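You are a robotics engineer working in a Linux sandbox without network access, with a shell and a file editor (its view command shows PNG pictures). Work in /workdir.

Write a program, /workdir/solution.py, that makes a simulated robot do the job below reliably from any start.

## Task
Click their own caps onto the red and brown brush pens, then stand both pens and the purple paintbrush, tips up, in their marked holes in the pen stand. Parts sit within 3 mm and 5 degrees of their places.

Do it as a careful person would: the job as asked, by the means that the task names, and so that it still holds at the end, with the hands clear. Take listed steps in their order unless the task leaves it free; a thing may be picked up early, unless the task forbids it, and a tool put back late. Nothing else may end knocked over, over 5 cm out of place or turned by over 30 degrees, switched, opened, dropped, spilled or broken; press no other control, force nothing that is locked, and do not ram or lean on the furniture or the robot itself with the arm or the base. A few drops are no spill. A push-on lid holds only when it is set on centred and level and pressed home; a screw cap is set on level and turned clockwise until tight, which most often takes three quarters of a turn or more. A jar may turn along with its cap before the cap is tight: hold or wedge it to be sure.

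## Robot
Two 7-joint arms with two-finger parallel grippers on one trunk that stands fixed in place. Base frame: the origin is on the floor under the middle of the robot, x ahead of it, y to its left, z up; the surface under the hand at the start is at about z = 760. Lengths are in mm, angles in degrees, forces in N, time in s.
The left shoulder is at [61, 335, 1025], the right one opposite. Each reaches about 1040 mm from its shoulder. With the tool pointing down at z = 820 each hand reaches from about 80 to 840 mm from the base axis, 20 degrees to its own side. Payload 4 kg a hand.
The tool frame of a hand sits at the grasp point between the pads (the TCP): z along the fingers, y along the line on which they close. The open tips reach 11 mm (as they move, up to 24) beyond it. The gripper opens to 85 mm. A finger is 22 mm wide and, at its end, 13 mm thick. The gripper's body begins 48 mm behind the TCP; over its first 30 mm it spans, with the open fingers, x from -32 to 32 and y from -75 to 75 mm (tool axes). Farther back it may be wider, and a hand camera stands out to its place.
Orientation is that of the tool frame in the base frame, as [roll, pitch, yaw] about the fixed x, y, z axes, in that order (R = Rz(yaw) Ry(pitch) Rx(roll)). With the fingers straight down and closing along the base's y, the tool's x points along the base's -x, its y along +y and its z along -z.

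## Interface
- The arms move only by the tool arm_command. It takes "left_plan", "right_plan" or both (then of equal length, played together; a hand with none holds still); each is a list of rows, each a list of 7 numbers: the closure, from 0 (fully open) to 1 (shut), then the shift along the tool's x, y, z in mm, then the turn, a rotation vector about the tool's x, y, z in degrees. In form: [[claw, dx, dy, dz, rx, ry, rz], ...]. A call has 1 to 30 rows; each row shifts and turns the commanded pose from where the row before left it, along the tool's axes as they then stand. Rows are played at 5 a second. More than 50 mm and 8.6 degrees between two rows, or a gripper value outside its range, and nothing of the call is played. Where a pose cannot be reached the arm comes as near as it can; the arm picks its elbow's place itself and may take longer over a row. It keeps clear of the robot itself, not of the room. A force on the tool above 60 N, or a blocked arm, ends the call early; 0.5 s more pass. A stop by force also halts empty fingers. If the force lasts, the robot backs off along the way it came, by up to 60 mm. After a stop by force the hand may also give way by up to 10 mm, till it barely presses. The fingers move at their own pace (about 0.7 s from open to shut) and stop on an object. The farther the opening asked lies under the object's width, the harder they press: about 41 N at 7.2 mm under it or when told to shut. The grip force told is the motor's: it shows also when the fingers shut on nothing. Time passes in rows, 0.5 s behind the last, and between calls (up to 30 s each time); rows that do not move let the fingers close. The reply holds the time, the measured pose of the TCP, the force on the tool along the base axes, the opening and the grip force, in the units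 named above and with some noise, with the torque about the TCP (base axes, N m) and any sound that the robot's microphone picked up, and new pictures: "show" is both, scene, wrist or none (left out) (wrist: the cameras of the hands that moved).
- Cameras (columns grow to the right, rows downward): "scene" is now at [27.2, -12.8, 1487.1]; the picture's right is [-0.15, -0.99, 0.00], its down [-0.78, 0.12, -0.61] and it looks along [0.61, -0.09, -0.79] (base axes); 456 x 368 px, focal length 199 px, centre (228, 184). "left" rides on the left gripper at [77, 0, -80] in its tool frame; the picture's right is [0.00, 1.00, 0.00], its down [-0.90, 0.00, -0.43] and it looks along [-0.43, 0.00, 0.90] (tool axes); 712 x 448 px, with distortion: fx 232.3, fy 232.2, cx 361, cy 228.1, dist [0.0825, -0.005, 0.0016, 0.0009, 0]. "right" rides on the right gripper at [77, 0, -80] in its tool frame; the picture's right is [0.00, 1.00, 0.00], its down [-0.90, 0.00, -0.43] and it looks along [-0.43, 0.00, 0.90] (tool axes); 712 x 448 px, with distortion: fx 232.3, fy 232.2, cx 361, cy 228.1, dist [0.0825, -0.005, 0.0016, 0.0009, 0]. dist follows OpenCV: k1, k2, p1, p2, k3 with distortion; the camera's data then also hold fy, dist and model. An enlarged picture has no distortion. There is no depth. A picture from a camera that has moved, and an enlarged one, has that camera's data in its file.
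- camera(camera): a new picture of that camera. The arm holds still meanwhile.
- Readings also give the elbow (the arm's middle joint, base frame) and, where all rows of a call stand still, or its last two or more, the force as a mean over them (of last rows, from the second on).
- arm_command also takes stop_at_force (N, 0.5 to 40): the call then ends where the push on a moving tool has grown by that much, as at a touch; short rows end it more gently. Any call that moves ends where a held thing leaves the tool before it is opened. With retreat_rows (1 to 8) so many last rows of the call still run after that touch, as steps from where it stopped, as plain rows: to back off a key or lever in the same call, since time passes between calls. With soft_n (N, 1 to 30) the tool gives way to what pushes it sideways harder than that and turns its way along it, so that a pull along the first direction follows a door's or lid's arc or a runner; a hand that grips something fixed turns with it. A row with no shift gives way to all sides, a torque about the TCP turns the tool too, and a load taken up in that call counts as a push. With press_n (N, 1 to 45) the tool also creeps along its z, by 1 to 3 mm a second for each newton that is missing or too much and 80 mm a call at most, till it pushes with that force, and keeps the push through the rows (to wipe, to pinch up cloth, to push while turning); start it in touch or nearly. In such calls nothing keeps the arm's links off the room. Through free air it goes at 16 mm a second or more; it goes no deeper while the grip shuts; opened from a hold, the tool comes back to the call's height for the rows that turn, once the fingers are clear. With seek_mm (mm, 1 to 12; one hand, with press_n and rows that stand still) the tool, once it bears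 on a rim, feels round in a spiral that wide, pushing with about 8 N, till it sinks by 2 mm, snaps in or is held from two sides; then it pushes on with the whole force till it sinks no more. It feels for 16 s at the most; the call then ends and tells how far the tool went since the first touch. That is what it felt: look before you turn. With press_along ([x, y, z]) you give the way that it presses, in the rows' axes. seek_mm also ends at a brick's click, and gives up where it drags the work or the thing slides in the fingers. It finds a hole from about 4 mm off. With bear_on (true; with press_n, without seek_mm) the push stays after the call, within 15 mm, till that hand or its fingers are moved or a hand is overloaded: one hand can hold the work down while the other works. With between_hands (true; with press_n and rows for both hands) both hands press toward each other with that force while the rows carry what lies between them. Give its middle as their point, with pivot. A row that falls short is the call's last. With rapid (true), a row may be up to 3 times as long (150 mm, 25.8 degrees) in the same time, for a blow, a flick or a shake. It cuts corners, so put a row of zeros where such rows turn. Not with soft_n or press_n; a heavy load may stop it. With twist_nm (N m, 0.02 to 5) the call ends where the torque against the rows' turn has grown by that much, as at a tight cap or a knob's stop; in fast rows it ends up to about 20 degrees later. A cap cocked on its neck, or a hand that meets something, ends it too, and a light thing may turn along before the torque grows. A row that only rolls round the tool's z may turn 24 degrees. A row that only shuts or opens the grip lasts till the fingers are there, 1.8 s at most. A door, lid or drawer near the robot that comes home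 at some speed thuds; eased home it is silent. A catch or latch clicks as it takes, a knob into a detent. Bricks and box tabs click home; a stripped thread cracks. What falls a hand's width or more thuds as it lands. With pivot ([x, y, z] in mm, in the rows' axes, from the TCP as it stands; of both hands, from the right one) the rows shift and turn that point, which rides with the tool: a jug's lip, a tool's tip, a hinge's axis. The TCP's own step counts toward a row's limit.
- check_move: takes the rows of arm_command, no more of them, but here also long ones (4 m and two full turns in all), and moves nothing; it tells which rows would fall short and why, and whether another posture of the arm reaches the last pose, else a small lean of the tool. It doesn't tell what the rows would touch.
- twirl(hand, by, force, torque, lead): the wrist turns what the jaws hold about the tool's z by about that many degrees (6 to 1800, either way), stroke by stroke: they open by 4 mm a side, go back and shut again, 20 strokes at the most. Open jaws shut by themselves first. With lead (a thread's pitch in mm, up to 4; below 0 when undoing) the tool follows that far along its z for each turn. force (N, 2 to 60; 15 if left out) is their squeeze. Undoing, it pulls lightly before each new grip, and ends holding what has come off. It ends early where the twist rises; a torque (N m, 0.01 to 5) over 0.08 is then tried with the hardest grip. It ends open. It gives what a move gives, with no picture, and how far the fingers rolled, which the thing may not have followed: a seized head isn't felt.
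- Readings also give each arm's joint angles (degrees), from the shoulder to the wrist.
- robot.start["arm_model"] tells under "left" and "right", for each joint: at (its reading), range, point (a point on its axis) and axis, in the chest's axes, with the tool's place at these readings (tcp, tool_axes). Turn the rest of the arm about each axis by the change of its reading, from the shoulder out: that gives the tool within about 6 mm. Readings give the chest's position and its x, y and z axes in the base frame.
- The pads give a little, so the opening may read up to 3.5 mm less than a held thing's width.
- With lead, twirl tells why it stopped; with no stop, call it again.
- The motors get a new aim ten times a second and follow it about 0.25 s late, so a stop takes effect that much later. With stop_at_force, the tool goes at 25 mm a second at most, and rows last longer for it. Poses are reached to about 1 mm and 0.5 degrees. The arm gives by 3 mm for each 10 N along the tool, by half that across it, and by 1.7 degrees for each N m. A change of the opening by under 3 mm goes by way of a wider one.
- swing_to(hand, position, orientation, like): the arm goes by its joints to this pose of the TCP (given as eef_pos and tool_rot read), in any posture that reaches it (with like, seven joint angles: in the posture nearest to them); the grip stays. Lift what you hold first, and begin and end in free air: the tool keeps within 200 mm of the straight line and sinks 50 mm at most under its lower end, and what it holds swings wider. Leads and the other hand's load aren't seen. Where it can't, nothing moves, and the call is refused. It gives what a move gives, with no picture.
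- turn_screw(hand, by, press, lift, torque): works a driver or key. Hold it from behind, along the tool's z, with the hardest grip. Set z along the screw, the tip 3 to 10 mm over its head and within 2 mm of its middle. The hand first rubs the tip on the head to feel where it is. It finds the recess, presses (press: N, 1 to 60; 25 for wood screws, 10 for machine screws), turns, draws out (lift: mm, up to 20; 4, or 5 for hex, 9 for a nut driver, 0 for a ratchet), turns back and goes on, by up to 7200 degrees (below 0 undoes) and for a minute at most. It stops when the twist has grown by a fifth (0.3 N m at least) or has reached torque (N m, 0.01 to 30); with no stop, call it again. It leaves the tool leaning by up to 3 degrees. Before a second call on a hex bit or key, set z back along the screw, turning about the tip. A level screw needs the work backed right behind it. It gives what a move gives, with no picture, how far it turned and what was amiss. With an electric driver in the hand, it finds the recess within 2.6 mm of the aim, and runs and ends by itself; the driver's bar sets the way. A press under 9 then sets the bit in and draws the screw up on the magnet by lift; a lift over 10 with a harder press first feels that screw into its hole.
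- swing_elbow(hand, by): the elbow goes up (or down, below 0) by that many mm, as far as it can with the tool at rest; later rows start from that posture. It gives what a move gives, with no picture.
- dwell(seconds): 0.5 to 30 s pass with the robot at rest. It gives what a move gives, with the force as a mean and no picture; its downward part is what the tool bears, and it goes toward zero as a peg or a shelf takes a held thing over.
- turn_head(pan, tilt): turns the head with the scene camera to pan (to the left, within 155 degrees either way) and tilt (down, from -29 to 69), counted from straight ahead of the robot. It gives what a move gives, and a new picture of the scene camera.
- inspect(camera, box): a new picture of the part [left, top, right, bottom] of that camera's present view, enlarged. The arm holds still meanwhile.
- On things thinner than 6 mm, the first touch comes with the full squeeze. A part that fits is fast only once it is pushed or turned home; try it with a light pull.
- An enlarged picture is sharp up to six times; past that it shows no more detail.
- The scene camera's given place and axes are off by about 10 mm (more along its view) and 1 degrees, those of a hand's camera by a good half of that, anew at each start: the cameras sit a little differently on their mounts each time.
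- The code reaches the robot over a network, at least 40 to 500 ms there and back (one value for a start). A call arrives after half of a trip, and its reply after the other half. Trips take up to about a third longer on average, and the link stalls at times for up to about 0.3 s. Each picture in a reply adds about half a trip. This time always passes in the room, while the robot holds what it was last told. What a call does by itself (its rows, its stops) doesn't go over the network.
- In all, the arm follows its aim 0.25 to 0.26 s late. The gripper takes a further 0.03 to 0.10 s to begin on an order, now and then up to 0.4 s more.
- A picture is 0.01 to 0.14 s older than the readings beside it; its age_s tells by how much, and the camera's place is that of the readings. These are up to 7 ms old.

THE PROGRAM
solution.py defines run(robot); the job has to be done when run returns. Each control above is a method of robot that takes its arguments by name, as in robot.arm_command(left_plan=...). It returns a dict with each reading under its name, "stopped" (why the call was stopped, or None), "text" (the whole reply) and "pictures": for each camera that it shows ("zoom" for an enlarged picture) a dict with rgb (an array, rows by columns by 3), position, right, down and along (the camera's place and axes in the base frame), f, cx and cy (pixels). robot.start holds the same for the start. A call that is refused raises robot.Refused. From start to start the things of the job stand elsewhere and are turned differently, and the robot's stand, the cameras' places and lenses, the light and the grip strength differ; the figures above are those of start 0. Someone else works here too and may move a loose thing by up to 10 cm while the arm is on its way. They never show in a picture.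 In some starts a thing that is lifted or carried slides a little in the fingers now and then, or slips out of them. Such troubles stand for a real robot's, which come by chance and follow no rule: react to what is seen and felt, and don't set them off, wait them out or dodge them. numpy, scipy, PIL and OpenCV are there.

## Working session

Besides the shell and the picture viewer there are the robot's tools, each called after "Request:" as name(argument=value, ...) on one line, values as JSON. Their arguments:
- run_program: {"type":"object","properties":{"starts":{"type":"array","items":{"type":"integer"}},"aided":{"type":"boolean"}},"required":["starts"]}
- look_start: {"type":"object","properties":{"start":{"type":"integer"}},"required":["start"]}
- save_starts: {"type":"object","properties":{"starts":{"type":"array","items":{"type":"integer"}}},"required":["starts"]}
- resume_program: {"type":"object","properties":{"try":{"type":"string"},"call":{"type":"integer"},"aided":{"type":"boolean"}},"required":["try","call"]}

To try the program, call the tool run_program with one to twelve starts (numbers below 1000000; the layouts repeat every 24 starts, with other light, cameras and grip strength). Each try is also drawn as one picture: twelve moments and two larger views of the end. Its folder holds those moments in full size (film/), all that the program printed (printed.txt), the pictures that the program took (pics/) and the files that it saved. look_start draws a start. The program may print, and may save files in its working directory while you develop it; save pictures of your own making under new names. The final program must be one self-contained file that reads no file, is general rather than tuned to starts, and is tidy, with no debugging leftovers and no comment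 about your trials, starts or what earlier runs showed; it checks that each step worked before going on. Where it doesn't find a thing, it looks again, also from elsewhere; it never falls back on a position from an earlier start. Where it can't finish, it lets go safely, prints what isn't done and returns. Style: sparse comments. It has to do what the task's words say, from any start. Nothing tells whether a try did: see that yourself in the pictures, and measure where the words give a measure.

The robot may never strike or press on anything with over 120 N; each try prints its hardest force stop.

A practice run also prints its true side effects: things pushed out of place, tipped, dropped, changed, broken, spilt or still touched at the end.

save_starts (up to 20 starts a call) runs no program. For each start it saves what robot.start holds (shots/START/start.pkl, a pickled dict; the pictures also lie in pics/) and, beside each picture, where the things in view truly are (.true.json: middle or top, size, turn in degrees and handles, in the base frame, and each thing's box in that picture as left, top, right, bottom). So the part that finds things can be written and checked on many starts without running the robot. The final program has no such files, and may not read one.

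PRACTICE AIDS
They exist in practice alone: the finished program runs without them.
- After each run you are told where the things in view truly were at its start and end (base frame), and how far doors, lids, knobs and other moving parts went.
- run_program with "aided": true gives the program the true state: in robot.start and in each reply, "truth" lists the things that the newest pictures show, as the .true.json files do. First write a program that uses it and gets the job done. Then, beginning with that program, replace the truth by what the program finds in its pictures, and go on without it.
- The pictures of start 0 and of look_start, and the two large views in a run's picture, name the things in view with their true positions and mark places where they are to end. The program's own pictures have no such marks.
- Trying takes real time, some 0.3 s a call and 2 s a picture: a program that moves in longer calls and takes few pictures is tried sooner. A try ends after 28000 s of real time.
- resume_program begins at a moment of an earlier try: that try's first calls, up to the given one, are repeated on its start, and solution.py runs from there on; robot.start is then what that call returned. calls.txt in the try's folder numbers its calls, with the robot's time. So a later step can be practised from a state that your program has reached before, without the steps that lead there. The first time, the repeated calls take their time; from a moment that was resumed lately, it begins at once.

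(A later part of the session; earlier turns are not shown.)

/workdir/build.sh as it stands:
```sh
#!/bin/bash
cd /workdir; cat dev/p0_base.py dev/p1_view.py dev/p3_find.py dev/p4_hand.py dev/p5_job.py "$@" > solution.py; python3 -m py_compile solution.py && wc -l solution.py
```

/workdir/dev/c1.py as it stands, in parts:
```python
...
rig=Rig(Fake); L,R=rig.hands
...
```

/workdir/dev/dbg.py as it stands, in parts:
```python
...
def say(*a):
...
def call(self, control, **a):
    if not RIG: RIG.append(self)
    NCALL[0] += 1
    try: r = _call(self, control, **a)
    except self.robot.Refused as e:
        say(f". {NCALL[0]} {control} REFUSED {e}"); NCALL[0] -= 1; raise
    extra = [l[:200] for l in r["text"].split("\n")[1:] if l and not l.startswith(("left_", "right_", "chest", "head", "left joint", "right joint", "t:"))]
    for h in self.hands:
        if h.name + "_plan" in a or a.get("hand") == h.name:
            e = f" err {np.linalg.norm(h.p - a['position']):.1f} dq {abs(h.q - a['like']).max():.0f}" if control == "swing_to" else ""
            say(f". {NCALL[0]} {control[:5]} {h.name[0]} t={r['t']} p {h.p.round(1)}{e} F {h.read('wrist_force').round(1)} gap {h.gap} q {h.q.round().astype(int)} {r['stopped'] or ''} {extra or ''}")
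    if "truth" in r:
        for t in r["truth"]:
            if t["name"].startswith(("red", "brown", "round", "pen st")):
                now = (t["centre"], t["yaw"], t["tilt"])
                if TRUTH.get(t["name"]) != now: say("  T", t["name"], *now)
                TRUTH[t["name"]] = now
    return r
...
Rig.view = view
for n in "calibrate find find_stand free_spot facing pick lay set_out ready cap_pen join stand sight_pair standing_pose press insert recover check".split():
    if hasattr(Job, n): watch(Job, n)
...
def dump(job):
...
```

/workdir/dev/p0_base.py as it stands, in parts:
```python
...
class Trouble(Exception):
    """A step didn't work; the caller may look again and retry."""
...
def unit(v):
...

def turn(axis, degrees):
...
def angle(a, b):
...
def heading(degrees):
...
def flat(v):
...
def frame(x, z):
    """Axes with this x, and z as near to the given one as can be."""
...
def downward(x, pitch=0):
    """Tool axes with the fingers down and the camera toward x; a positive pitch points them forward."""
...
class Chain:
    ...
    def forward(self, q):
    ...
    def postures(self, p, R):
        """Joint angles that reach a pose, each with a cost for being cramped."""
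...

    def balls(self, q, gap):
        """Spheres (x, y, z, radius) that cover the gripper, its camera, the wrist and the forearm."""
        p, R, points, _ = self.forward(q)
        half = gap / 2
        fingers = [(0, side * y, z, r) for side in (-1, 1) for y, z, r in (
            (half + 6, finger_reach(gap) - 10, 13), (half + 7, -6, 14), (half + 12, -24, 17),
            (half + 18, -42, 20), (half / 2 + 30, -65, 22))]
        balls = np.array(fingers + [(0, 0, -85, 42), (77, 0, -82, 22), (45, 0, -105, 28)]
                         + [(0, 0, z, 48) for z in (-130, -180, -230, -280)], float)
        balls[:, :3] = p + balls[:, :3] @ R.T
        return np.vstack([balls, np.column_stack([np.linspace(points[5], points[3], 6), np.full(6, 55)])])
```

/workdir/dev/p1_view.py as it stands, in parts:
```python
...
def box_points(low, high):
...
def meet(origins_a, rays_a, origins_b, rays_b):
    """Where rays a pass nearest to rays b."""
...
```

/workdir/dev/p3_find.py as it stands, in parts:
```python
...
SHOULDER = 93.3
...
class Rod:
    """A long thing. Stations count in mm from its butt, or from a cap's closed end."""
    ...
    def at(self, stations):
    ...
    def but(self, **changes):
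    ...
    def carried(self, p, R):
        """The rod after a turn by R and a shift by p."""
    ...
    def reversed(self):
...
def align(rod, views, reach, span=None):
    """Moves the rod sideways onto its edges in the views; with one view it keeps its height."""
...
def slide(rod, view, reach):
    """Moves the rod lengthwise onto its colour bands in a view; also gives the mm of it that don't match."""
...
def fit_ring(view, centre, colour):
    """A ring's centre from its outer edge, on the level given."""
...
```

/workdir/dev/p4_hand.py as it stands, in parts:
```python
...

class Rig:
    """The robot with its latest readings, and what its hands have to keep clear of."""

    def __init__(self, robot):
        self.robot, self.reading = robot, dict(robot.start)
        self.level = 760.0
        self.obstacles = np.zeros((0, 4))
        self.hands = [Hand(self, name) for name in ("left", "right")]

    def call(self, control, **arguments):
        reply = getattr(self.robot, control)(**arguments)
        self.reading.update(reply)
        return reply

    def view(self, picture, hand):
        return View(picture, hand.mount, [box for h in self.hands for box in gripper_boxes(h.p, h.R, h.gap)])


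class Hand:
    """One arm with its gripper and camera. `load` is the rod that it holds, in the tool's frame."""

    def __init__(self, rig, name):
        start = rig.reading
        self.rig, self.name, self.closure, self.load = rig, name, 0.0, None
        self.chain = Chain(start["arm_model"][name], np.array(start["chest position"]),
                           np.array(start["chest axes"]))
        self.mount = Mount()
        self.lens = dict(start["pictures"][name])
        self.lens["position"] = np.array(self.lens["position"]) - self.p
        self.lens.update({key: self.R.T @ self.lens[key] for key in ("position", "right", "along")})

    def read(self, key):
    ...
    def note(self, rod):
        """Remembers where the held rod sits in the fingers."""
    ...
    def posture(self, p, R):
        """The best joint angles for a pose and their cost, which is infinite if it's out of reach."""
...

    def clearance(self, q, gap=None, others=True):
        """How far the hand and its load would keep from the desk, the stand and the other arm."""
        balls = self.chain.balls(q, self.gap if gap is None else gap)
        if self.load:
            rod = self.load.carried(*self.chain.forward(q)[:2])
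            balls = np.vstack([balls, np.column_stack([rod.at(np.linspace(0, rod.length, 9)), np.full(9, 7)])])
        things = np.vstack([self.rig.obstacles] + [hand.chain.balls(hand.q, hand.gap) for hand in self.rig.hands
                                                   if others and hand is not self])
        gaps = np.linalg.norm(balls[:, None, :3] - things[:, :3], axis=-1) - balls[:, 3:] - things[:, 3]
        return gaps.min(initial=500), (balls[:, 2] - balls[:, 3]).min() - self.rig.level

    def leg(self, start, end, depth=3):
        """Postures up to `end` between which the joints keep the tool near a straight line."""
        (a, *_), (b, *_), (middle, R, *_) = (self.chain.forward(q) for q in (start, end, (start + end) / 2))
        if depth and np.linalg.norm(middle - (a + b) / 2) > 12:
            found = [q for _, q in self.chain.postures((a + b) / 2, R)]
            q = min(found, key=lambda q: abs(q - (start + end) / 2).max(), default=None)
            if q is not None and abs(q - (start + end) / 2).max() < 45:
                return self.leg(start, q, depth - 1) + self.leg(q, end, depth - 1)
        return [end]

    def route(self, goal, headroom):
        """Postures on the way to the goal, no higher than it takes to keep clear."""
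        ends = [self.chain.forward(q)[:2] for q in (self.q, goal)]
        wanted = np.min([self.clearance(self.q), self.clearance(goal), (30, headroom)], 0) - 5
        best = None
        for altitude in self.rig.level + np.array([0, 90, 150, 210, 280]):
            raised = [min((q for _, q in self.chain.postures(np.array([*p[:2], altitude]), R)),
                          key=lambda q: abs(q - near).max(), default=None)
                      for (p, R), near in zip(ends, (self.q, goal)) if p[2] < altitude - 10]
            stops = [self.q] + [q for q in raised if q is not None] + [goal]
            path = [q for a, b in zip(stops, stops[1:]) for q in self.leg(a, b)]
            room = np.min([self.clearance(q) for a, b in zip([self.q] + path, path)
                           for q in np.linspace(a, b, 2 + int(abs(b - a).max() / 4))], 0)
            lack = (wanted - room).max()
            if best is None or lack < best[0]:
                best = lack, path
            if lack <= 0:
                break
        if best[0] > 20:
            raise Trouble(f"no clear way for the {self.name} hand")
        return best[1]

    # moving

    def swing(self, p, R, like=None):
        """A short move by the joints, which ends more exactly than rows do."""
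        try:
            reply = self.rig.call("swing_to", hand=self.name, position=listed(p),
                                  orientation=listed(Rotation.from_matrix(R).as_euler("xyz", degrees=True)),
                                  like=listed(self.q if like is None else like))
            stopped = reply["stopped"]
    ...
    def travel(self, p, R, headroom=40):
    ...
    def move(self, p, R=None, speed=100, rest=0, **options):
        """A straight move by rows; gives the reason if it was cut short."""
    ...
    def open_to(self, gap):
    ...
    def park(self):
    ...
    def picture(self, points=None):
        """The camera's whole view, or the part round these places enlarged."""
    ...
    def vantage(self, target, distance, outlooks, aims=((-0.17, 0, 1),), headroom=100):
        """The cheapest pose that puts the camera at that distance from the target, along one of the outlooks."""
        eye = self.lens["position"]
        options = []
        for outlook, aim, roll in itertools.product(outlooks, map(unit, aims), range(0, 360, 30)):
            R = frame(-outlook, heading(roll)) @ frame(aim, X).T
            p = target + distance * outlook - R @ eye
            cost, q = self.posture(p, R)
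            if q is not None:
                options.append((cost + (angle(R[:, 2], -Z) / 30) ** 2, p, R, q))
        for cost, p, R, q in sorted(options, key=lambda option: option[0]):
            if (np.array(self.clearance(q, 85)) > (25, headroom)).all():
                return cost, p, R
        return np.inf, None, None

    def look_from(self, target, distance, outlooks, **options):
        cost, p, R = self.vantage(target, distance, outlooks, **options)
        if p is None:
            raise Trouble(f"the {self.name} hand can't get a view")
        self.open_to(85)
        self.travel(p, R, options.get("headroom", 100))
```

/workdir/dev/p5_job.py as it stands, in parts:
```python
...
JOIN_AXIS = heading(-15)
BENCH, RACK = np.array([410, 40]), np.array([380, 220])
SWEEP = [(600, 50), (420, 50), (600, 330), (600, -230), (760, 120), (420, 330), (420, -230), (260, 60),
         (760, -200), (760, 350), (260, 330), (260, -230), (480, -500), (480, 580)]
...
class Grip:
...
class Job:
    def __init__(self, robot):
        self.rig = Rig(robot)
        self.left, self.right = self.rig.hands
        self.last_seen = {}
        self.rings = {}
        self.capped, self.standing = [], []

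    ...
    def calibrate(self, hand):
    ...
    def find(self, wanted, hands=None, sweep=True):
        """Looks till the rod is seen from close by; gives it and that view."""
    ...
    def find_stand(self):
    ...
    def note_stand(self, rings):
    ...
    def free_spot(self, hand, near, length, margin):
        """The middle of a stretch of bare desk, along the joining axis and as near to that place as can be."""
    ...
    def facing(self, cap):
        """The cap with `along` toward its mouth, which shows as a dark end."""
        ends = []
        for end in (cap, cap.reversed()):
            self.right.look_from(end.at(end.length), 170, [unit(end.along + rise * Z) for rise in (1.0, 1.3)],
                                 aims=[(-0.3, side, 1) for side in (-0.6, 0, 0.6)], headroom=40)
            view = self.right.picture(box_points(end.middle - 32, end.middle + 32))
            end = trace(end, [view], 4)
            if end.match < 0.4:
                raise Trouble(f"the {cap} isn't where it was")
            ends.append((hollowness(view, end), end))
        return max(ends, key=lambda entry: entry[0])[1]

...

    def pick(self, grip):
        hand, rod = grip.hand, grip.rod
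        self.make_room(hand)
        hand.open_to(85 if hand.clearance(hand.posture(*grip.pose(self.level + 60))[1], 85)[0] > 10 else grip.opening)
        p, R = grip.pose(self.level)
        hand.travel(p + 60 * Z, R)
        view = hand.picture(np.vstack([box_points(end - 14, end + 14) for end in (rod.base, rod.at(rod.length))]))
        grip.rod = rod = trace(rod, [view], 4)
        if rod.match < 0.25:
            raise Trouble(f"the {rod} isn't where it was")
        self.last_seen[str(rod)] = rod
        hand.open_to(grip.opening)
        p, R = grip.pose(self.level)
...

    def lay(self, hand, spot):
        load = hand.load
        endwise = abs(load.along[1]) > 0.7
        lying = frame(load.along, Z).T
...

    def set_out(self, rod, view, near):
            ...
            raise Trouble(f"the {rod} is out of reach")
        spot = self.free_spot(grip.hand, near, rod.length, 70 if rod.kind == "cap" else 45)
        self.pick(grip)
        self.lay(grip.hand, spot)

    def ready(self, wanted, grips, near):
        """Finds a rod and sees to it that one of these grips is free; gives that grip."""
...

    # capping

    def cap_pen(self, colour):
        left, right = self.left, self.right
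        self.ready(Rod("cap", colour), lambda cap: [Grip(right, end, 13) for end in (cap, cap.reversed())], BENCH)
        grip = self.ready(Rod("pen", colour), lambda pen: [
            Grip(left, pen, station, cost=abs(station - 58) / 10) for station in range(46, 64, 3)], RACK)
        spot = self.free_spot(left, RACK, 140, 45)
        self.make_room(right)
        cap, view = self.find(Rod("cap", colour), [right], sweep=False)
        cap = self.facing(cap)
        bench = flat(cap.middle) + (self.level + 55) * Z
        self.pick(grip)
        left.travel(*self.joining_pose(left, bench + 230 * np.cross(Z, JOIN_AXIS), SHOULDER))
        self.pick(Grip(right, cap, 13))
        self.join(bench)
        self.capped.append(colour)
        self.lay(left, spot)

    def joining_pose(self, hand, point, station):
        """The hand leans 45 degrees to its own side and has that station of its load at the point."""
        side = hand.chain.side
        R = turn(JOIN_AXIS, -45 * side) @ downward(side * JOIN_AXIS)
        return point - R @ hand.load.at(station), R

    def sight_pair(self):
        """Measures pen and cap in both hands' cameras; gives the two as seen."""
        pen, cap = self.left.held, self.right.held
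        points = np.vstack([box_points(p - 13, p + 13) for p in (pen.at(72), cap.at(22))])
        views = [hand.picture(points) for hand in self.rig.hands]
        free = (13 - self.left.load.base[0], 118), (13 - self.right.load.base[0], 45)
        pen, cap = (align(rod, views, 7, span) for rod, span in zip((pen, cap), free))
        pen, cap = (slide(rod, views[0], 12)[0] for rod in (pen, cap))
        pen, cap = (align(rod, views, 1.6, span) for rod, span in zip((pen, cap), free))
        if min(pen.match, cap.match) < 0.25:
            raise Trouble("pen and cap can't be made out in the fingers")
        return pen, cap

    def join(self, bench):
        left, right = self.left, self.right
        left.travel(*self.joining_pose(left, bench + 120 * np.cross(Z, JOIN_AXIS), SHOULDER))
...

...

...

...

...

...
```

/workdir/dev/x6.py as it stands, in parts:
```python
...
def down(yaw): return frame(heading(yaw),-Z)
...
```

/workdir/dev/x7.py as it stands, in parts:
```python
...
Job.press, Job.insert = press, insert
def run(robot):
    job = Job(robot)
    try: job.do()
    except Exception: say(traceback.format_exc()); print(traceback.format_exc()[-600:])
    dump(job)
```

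View /workdir/m.png

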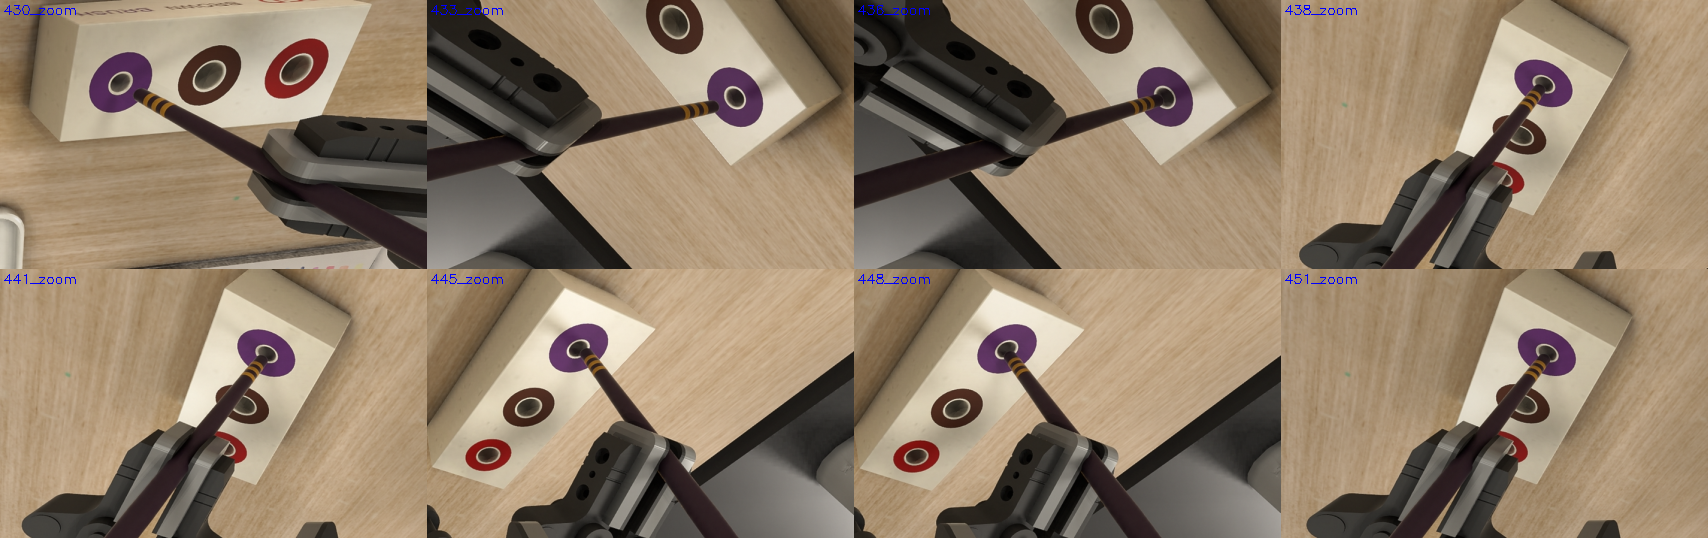

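```bash
cd /workdir; python3 - <<'EOF'
import re
p='dev/p4_hand.py'; s=open(p).read()
old=s[s.index('    def clearance(self, q'):s.index('    def leg(self')]
new='''    def balls(self, q, gap):
        balls = self.chain.balls(q, gap)
        if not self.load:
            return balls
        rod = self.load.carried(*self.chain.forward(q)[:2])
        return np.vstack([balls, np.column_stack([rod.at(np.linspace(0, rod.length, 12)), np.full(12, 7)])])

    def clearance(self, q, gap=None, others=True):
        """How far the hand and its load would keep from the stand and the other arm, and from the desk."""
        balls = self.balls(q, self.gap if gap is None else gap)
        things = [hand.balls(hand.q, hand.gap) for hand in self.rig.hands if others and hand is not self]
        return room_between(balls, np.vstack([self.rig.obstacles, *things])), \\
            (balls[:, 2] - balls[:, 3]).min() - self.rig.level

'''
s=s.replace(old,new)
old=s[s.index('        best = None\n        for altitude'):s.index('    # moving')]
new='''        options = []
        for altitude in self.rig.level + np.array([0, 90, 150, 210, 280, 350]):
            raised = [min((q for _, q in self.chain.postures(np.array([*p[:2], altitude]), R)),
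                          key=lambda q: abs(q - near).max(), default=None)
                      for (p, R), near in zip(ends, (self.q, goal)) if p[2] < altitude - 10]
            stops = [self.q] + [q for q in raised if q is not None] + [goal]
            path = [q for a, b in zip(stops, stops[1:]) for q in self.leg(a, b)]
            room = np.min([self.clearance(q) for a, b in zip([self.q] + path, path)
                           for q in np.linspace(a, b, 2 + int(abs(b - a).max() / 4))], 0)
            if (room >= wanted).all():
                return path
            if (room >= np.minimum(wanted, (8, max(headroom - 25, 15)))).all():
                options.append(((wanted - room).max(), path))
        if not options:
            raise Trouble(f"no clear way for the {self.name} hand")
        return min(options, key=lambda option: option[0])[1]

'''
s=s.replace(old,new)
s=s.replace('''class Rig:''','''def room_between(a, b):
    """The least gap between two sets of spheres."""
    return (np.linalg.norm(a[:, None, :3] - b[:, :3], axis=-1) - a[:, 3:] - b[:, 3]).min(initial=500)


class Rig:''')
s=s.replace('''        self.rig, self.name, self.closure, self.load = rig, name, 0.0, None
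''','''        self.rig, self.name, self.closure = rig, name, 0.0
        self.load = self.spot = None
''')
s=s.replace('''`load` is the rod that it holds, in the tool's frame."""''','''

    `load` is the rod that it holds, in the tool's frame, and `spot` a bare place where that can be put down.
    """''').replace('its gripper and camera. \n','its gripper and camera.\n')
s=s.replace('''        self.reading.update(reply)
        return reply
''','''        self.reading.update(reply)
        self.snaps += "snap" in reply["text"]
        return reply
''').replace('''        self.level = 760.0
''','''        self.level, self.snaps = 760.0, 0
''')
open(p,'w').write(s)

p='dev/p5_job.py'; s=open(p).read()
s=s.replace('''    def pick(self, grip):
        hand, rod = grip.hand, grip.rod
''','''    def pick(self, grip, spot):
        hand, rod = grip.hand, grip.rod
        hand.spot = spot
''')
s=s.replace('''    def lay(self, hand, spot):
        load = hand.load
''','''    def lay(self, hand):
        load, spot = hand.load, hand.spot
''')
s=s.replace('''        spot = self.free_spot(grip.hand, near, rod.length, 70 if rod.kind == "cap" else 45)
        self.pick(grip)
        self.lay(grip.hand, spot)
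''','''        self.pick(grip, self.free_spot(grip.hand, near, rod.length, 70 if rod.kind == "cap" else 45))
        self.lay(grip.hand)
''')
s=s[:s.index('    # capping')]+'''    # capping

    def cap_pen(self, colour):
        left, right = self.left, self.right
        self.ready(Rod("cap", colour), lambda cap: [Grip(right, end, 13) for end in (cap, cap.reversed())], BENCH)
        grip = self.ready(Rod("pen", colour), lambda pen: [
            Grip(left, pen, station, cost=abs(station - 58) / 10) for station in range(46, 64, 3)], RACK)
        spot = self.free_spot(left, RACK, 140, 45)
        cap = self.facing(self.find(Rod("cap", colour), [right])[0])
        self.bench = flat(cap.middle) + (self.level + 55) * Z
        self.pick(grip, spot)
        self.stand_by(230)
        self.pick(Grip(right, cap, 13), cap.middle)
        self.stand_by(120)
        right.travel(*self.joining_pose(right, self.bench + 50 * JOIN_AXIS, 46))
        self.stand_by(0)
        self.press(*self.line_up())
        left.load = left.load.but(kind="capped pen")
        self.capped.append(colour)
        right.open_to(45)
        right.move(right.p - 25 * right.R[:, 0] - 60 * right.R[:, 2])
        self.lay(left)

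    def joining_pose(self, hand, point, station):
        """The hand leans 45 degrees to its own side and has that station of its load at the point."""
        side = hand.chain.side
        R = turn(JOIN_AXIS, -45 * side) @ downward(side * JOIN_AXIS)
        return point - R @ hand.load.at(station), R

    def stand_by(self, distance):
        """The left hand holds its pen that far to the side of where the cap goes on."""
        self.left.travel(*self.joining_pose(self.left, self.bench + distance * np.cross(Z, JOIN_AXIS), SHOULDER))

    def sight_pair(self):
        """Measures pen and cap in both hands' cameras; gives the two as seen."""
        pen, cap = self.left.held, self.right.held
        points = np.vstack([box_points(p - 13, p + 13) for p in (pen.at(72), cap.at(22))])
        views = [hand.picture(points) for hand in self.rig.hands]
        free = (13 - self.left.load.base[0], 118), (13 - self.right.load.base[0], 45)
        pen, cap = (align(rod, views, 7, span) for rod, span in zip((pen, cap), free))
        pen, cap = (slide(rod, views[0], 12)[0] for rod in (pen, cap))
        pen, cap = (align(rod, views, 1.6, span) for rod, span in zip((pen, cap), free))
        if min(pen.match, cap.match) < 0.25:
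            raise Trouble("pen and cap can't be made out in the fingers")
        return pen, cap

    def line_up(self):
        """Brings the cap's mouth in line with the pen, just before its nib; gives the two as seen."""
        right = self.right
        for _ in range(6):
            pen, cap = self.sight_pair()
            mouth, goal = cap.at(46), pen.at(pen.length + 4)
            miss = np.linalg.norm(np.cross(goal - mouth, pen.along))
            if miss < 0.7 and angle(cap.along, -pen.along) < 1.2:
                return pen, cap
            spin = turn(np.cross(cap.along, -pen.along), angle(cap.along, -pen.along))
            right.swing(goal + spin @ (right.p - mouth), spin @ right.R)
        raise Trouble("pen and cap don't line up")

    def press(self, pen, cap):
        """Pushes the cap home, and tries it with a light pull."""
        right, ahead = self.right, -pen.along
        start = right.p
        home = start + ahead * ((pen.at(SHOULDER) - cap.at(46)) @ ahead)

        def step(mm):
            right.move(right.p + mm * ahead, speed=abs(mm) * 2.5, rest=3)
            return -right.read("mean force") @ ahead

        try:
            right.move(home - 4 * ahead, speed=15, stop_at_force=3)
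            if (home - right.p) @ ahead > 8:
                raise Trouble("the cap doesn't slide on")
            snaps = self.rig.snaps
            for _ in range(25):
                if step(2) > (7 if self.rig.snaps > snaps else 22):
                    break
            for _ in range(25):
                pull = -step(-1.5)
                if pull > 2.5 or (home - right.p) @ ahead > 12:
                    break
            if pull < 2.5:
                raise Trouble("the cap doesn't hold")
            step(pull / 2.5)
        except Trouble:
            if right.load:
                right.move(start - 10 * ahead, speed=30)
            raise

    # standing

    def standing_pose(self, butt):
        """The left hand's pose that holds its load upright with the butt at that place."""
        left = self.left
        options = []
        for degrees in range(-165, 16, 15):
            R = frame(Z, heading(degrees)) @ frame(left.load.along, Z).T
            p = butt - R @ left.load.base
            cost, q = left.posture(p, R)
            if q is not None:
                room = room_between(left.chain.balls(q, 30) - [0, 0, HOVER + HOLE_DEPTH, 0], self.rig.obstacles)
                options.append((cost + left.posture(p - 55 * Z, R)[0] + max(0, 12 - room), p, R))
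        cost, p, R = min(options, key=lambda option: option[0], default=(np.inf, None, None))
        if cost > 16:
            raise Trouble("the hole is out of reach")
        return p, R

    def hole_outlooks(self, hole):
        """Two poses from which the right hand sees a hole past the left one."""
        ahead = np.degrees(np.arctan2(self.left.R[1, 2], self.left.R[0, 2]))
        pairs = [[self.right.vantage(hole + 20 * Z, 280, [unit(heading(ahead + way * degrees) + rise * Z)
                                                          for rise in (0.8, 1.1)], SIDE_AIMS, 110)
                  for degrees in (35, 80)] for way in (1, -1)]
        pair = min(pairs, key=lambda pair: pair[0][0] + pair[1][0])
        if not np.isfinite(pair[0][0] + pair[1][0]):
            raise Trouble("the right hand can't get a view of the hole")
        return [pose[1:] for pose in pair]

    def sight_hole(self, hole, poses):
        """Measures the held rod and its hole from those poses of the right hand."""
        views, rod = [], self.left.held
        for pose in poses:
            self.right.travel(*pose, 110)
            views.append(self.right.picture(box_points(hole + [-24, -24, 0], hole + [24, 24, 90])))
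        poses.reverse()
        centres = [fit_ring(view, hole, rod.colour) for view in views]
        hole = meet(views[0].p, centres[0] - views[0].p, views[1].p, centres[1] - views[1].p)
        span = (2, -self.left.load.base @ self.left.load.along - 20)
        rod = align(rod, views, 10, span)
        rod = align(slide(rod, views[0], 14)[0], views, 1.6, span)
        if rod.match < 0.25:
            raise Trouble(f"the {rod} can't be made out over its hole")
        return rod, hole

    def insert(self, rod, hole):
        """Lowers the held rod into the hole; tells whether it went down to the bottom."""
        left = self.left
        above = left.p + hole - rod.base
        left.swing(above + 3 * Z, left.R)
        left.move(above - (HOLE_DEPTH + 8) * Z, speed=10, stop_at_force=4)
        if above[2] - left.p[2] > HOLE_DEPTH - 8:
            return True
        left.move(left.p + (above[2] + HOVER - left.p[2]) * Z, speed=30)
        return False

    def stand(self, wanted):
        left = self.left
        grip = self.ready(wanted, lambda rod: [
            Grip(left, rod, station, -20, cost=abs(station - 76) / 15) for station in range(58, 80, 3)], RACK)
        spot = self.free_spot(left, RACK, wanted.length, 45)
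        self.find_stand()
        self.pick(grip, spot)
        hole = self.rings[wanted.colour]
        p, R = self.standing_pose(hole + HOVER * Z)
        left.travel(p, R)
        poses = self.hole_outlooks(hole)
        for _ in range(6):
            rod, hole = self.sight_hole(hole, poses)
            left.note(rod)
            lean, miss = angle(rod.along, Z), np.linalg.norm(flat(rod.base - hole))
            spin = turn(np.cross(rod.along, Z), lean)
            left.swing(hole + HOVER * Z + spin @ (left.p - rod.base), spin @ left.R)
            if lean < 2 and miss < 2.5 and self.insert(left.held, hole):
                break
        else:
            raise Trouble(f"the {wanted} doesn't go into its hole")
        left.open_to(left.gap + 18)
        left.move(left.p - 60 * left.R[:, 2], speed=60)
        self.standing.append(wanted)
        self.note_stand(self.rings)
        self.check(wanted)

    def check(self, wanted):
        """Looks whether the rod stands in its hole."""
        hole = self.rings[wanted.colour]
        rod = wanted.but(base=hole - HOLE_DEPTH * Z, along=Z)
        view = self.right.picture(box_points(hole - [24, 24, 0], hole + [24, 24, 110]))
        return align(rod, [view], 5, (HOLE_DEPTH + 15, HOLE_DEPTH + 75))

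    # the whole

    def recover(self, trouble):
        """Puts down what the hands hold."""
        for _ in range(4):
            if isinstance(trouble, Dropped):
                self.last_seen[str(trouble.rod)] = trouble.rod
            try:
                if self.left.load and self.right.load:
                    self.stand_by(230)
                for hand in (self.right, self.left):
                    if hand.load:
                        self.lay(hand)
                return
            except Trouble as further:
                trouble = further

    def attempt(self, done, step, *arguments):
        for _ in range(5):
            try:
                step(*arguments)
            except Trouble as trouble:
                print("Trying again:", trouble)
                self.recover(trouble)
            if done():
                return

    def do(self):
        self.rig.level = np.mean([self.calibrate(hand) for hand in (self.right, self.left)])
        self.find_stand()
        for colour in ("red", "brown"):
            self.attempt(lambda: colour in self.capped, self.cap_pen, colour)
        rods = [Rod("paintbrush", "purple")] + [Rod("capped pen", colour) for colour in self.capped]
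        for rod in sorted(rods, key=lambda rod: -np.linalg.norm(self.rings[rod.colour] - self.left.chain.shoulder)):
            self.attempt(lambda: any(rod is other for other in self.standing), self.stand, rod)
        for hand in self.rig.hands:
            hand.park()
'''
s=s.replace('''SWEEP = [''','''HOLE_DEPTH, HOVER = 36, 18
SIDE_AIMS = [(-0.3, side, 1) for side in (-0.6, 0, 0.6)]
SWEEP = [''')
s=s.replace('''aims=[(-0.3, side, 1) for side in (-0.6, 0, 0.6)], headroom=40)''','''aims=SIDE_AIMS, headroom=40)''')
s=s.replace('''        self.rings = {}
''','''        self.rings, self.bench = {}, None
''')
open(p,'w').write(s)

p='dev/dbg.py'; s=open(p).read()
s=s.replace('cap_pen join stand sight_pair standing_pose press insert recover check','cap_pen line_up stand sight_pair standing_pose sight_hole press insert recover check')
s=s.replace('''F {h.read('wrist_force').round(1)}''','''F {h.read('mean force' if h.name + '_mean force' in r else 'wrist_force').round(1)}''')
open(p,'w').write(s)
open('dev/x8.py','w').write('''
def run(robot):
    job = Job(robot)
    try: job.do()
    except Exception: say(traceback.format_exc()); print(traceback.format_exc()[-600:])
    print("capped", job.capped, "standing", [str(r) for r in job.standing], "calls", NCALL[0])
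    dump(job)
''')
EOF
./build.sh dev/dbg.py dev/x8.py; cat dev/c1.py | head -30
```

```text
1339 solution.py
exec(open('dev/lib.py').read())
class Fake: 
    start=pickle.load(open('shots/0/start.pkl','rb'))
rig=Rig(Fake); L,R=rig.hands
print(L.chain.limits.tolist(), {k:L.lens[k] for k in('position','right','along')})
def strain(h,p,Rm):
    f=h.chain.postures(p,Rm); return f[0] if f else (np.inf,np.zeros(7))
print('V pose')
for x,y in [(400,40),(400,100),(430,40),(370,40),(400,-20)]:
  o=[]
  for hd in (15,0,-15,-30,-45):
    a=heading(hd); m=np.array([x,y,810.])
    RL=turn(a,-45)@downward(a); RR=turn(a,45)@downward(-a)
    o.append((hd,round(strain(L,m-a*36-RL[:,2]*18.5,RL)[0],1),round(strain(R,m+a*75-RR[:,2]*17,RR)[0],1),round(strain(R,m+a*33-RR[:,2]*17,RR)[0],1)))
  print(x,y,[tuple(map(float,t)) for t in o])
print('stand')
for x,y in [(400,-382),(450,-330),(400,-98),(450,-200)]:
  for pitch in (20,):
    o=[]
    for hd in (-120,-105,-90,-75,-60,-45):
        Rm=frame(Z,heading(hd))@turn(Y,-pitch); c,q=strain(L,np.array([x,y,885.])-Rm[:,2]*18,Rm); o.append((hd,round(float(c),1)))
        if hd==-75: qq=q
    print(x,y,pitch,o,qq.round())
for hd in(0,-45,-75): print(hd,strain(L,np.array([380,200,800.]),downward(heading(hd),-20)))
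print(downward(X,-20))
t0=time.time(); print(L.vantage(np.array([746,64,765.]),220,[Z,unit([-.3,0,1]),unit([-.6,0,1])]),time.time()-t0)
```

```bash
cd /workdir; python3 - <<'EOF'
p='dev/p5_job.py'; s=open(p).read()
old=s[s.index('    def insert(self'):s.index('    def stand(self')]
new='''    def insert(self, p, R):
        """Lowers the held rod from the pose that has it at the hole's mouth; tells whether it got to the bottom."""
        left = self.left
        left.swing(p + 3 * Z, R)
        left.move(left.p - (HOLE_DEPTH + 11) * Z, speed=10, stop_at_force=4)
        if p[2] - left.p[2] > HOLE_DEPTH - 8:
            return True
        left.move(left.p + (p[2] + HOVER - left.p[2]) * Z, speed=30)
        return False

'''
s=s.replace(old,new)
s=s.replace('''            left.swing(hole + HOVER * Z + spin @ (left.p - rod.base), spin @ left.R)
            if lean < 2 and miss < 2.5 and self.insert(left.held, hole):
                break
''','''            p, R = hole + spin @ (left.p - rod.base), spin @ left.R
            if lean > 2 or miss > 2.5:
                left.swing(p + HOVER * Z, R)
            elif self.insert(p, R):
                break
''')
open(p,'w').write(s)
EOF
./build.sh dev/dbg.py dev/x8.py; python3 -m pyflakes solution.py 2>/dev/null | head
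```

```text
1340 solution.py
```

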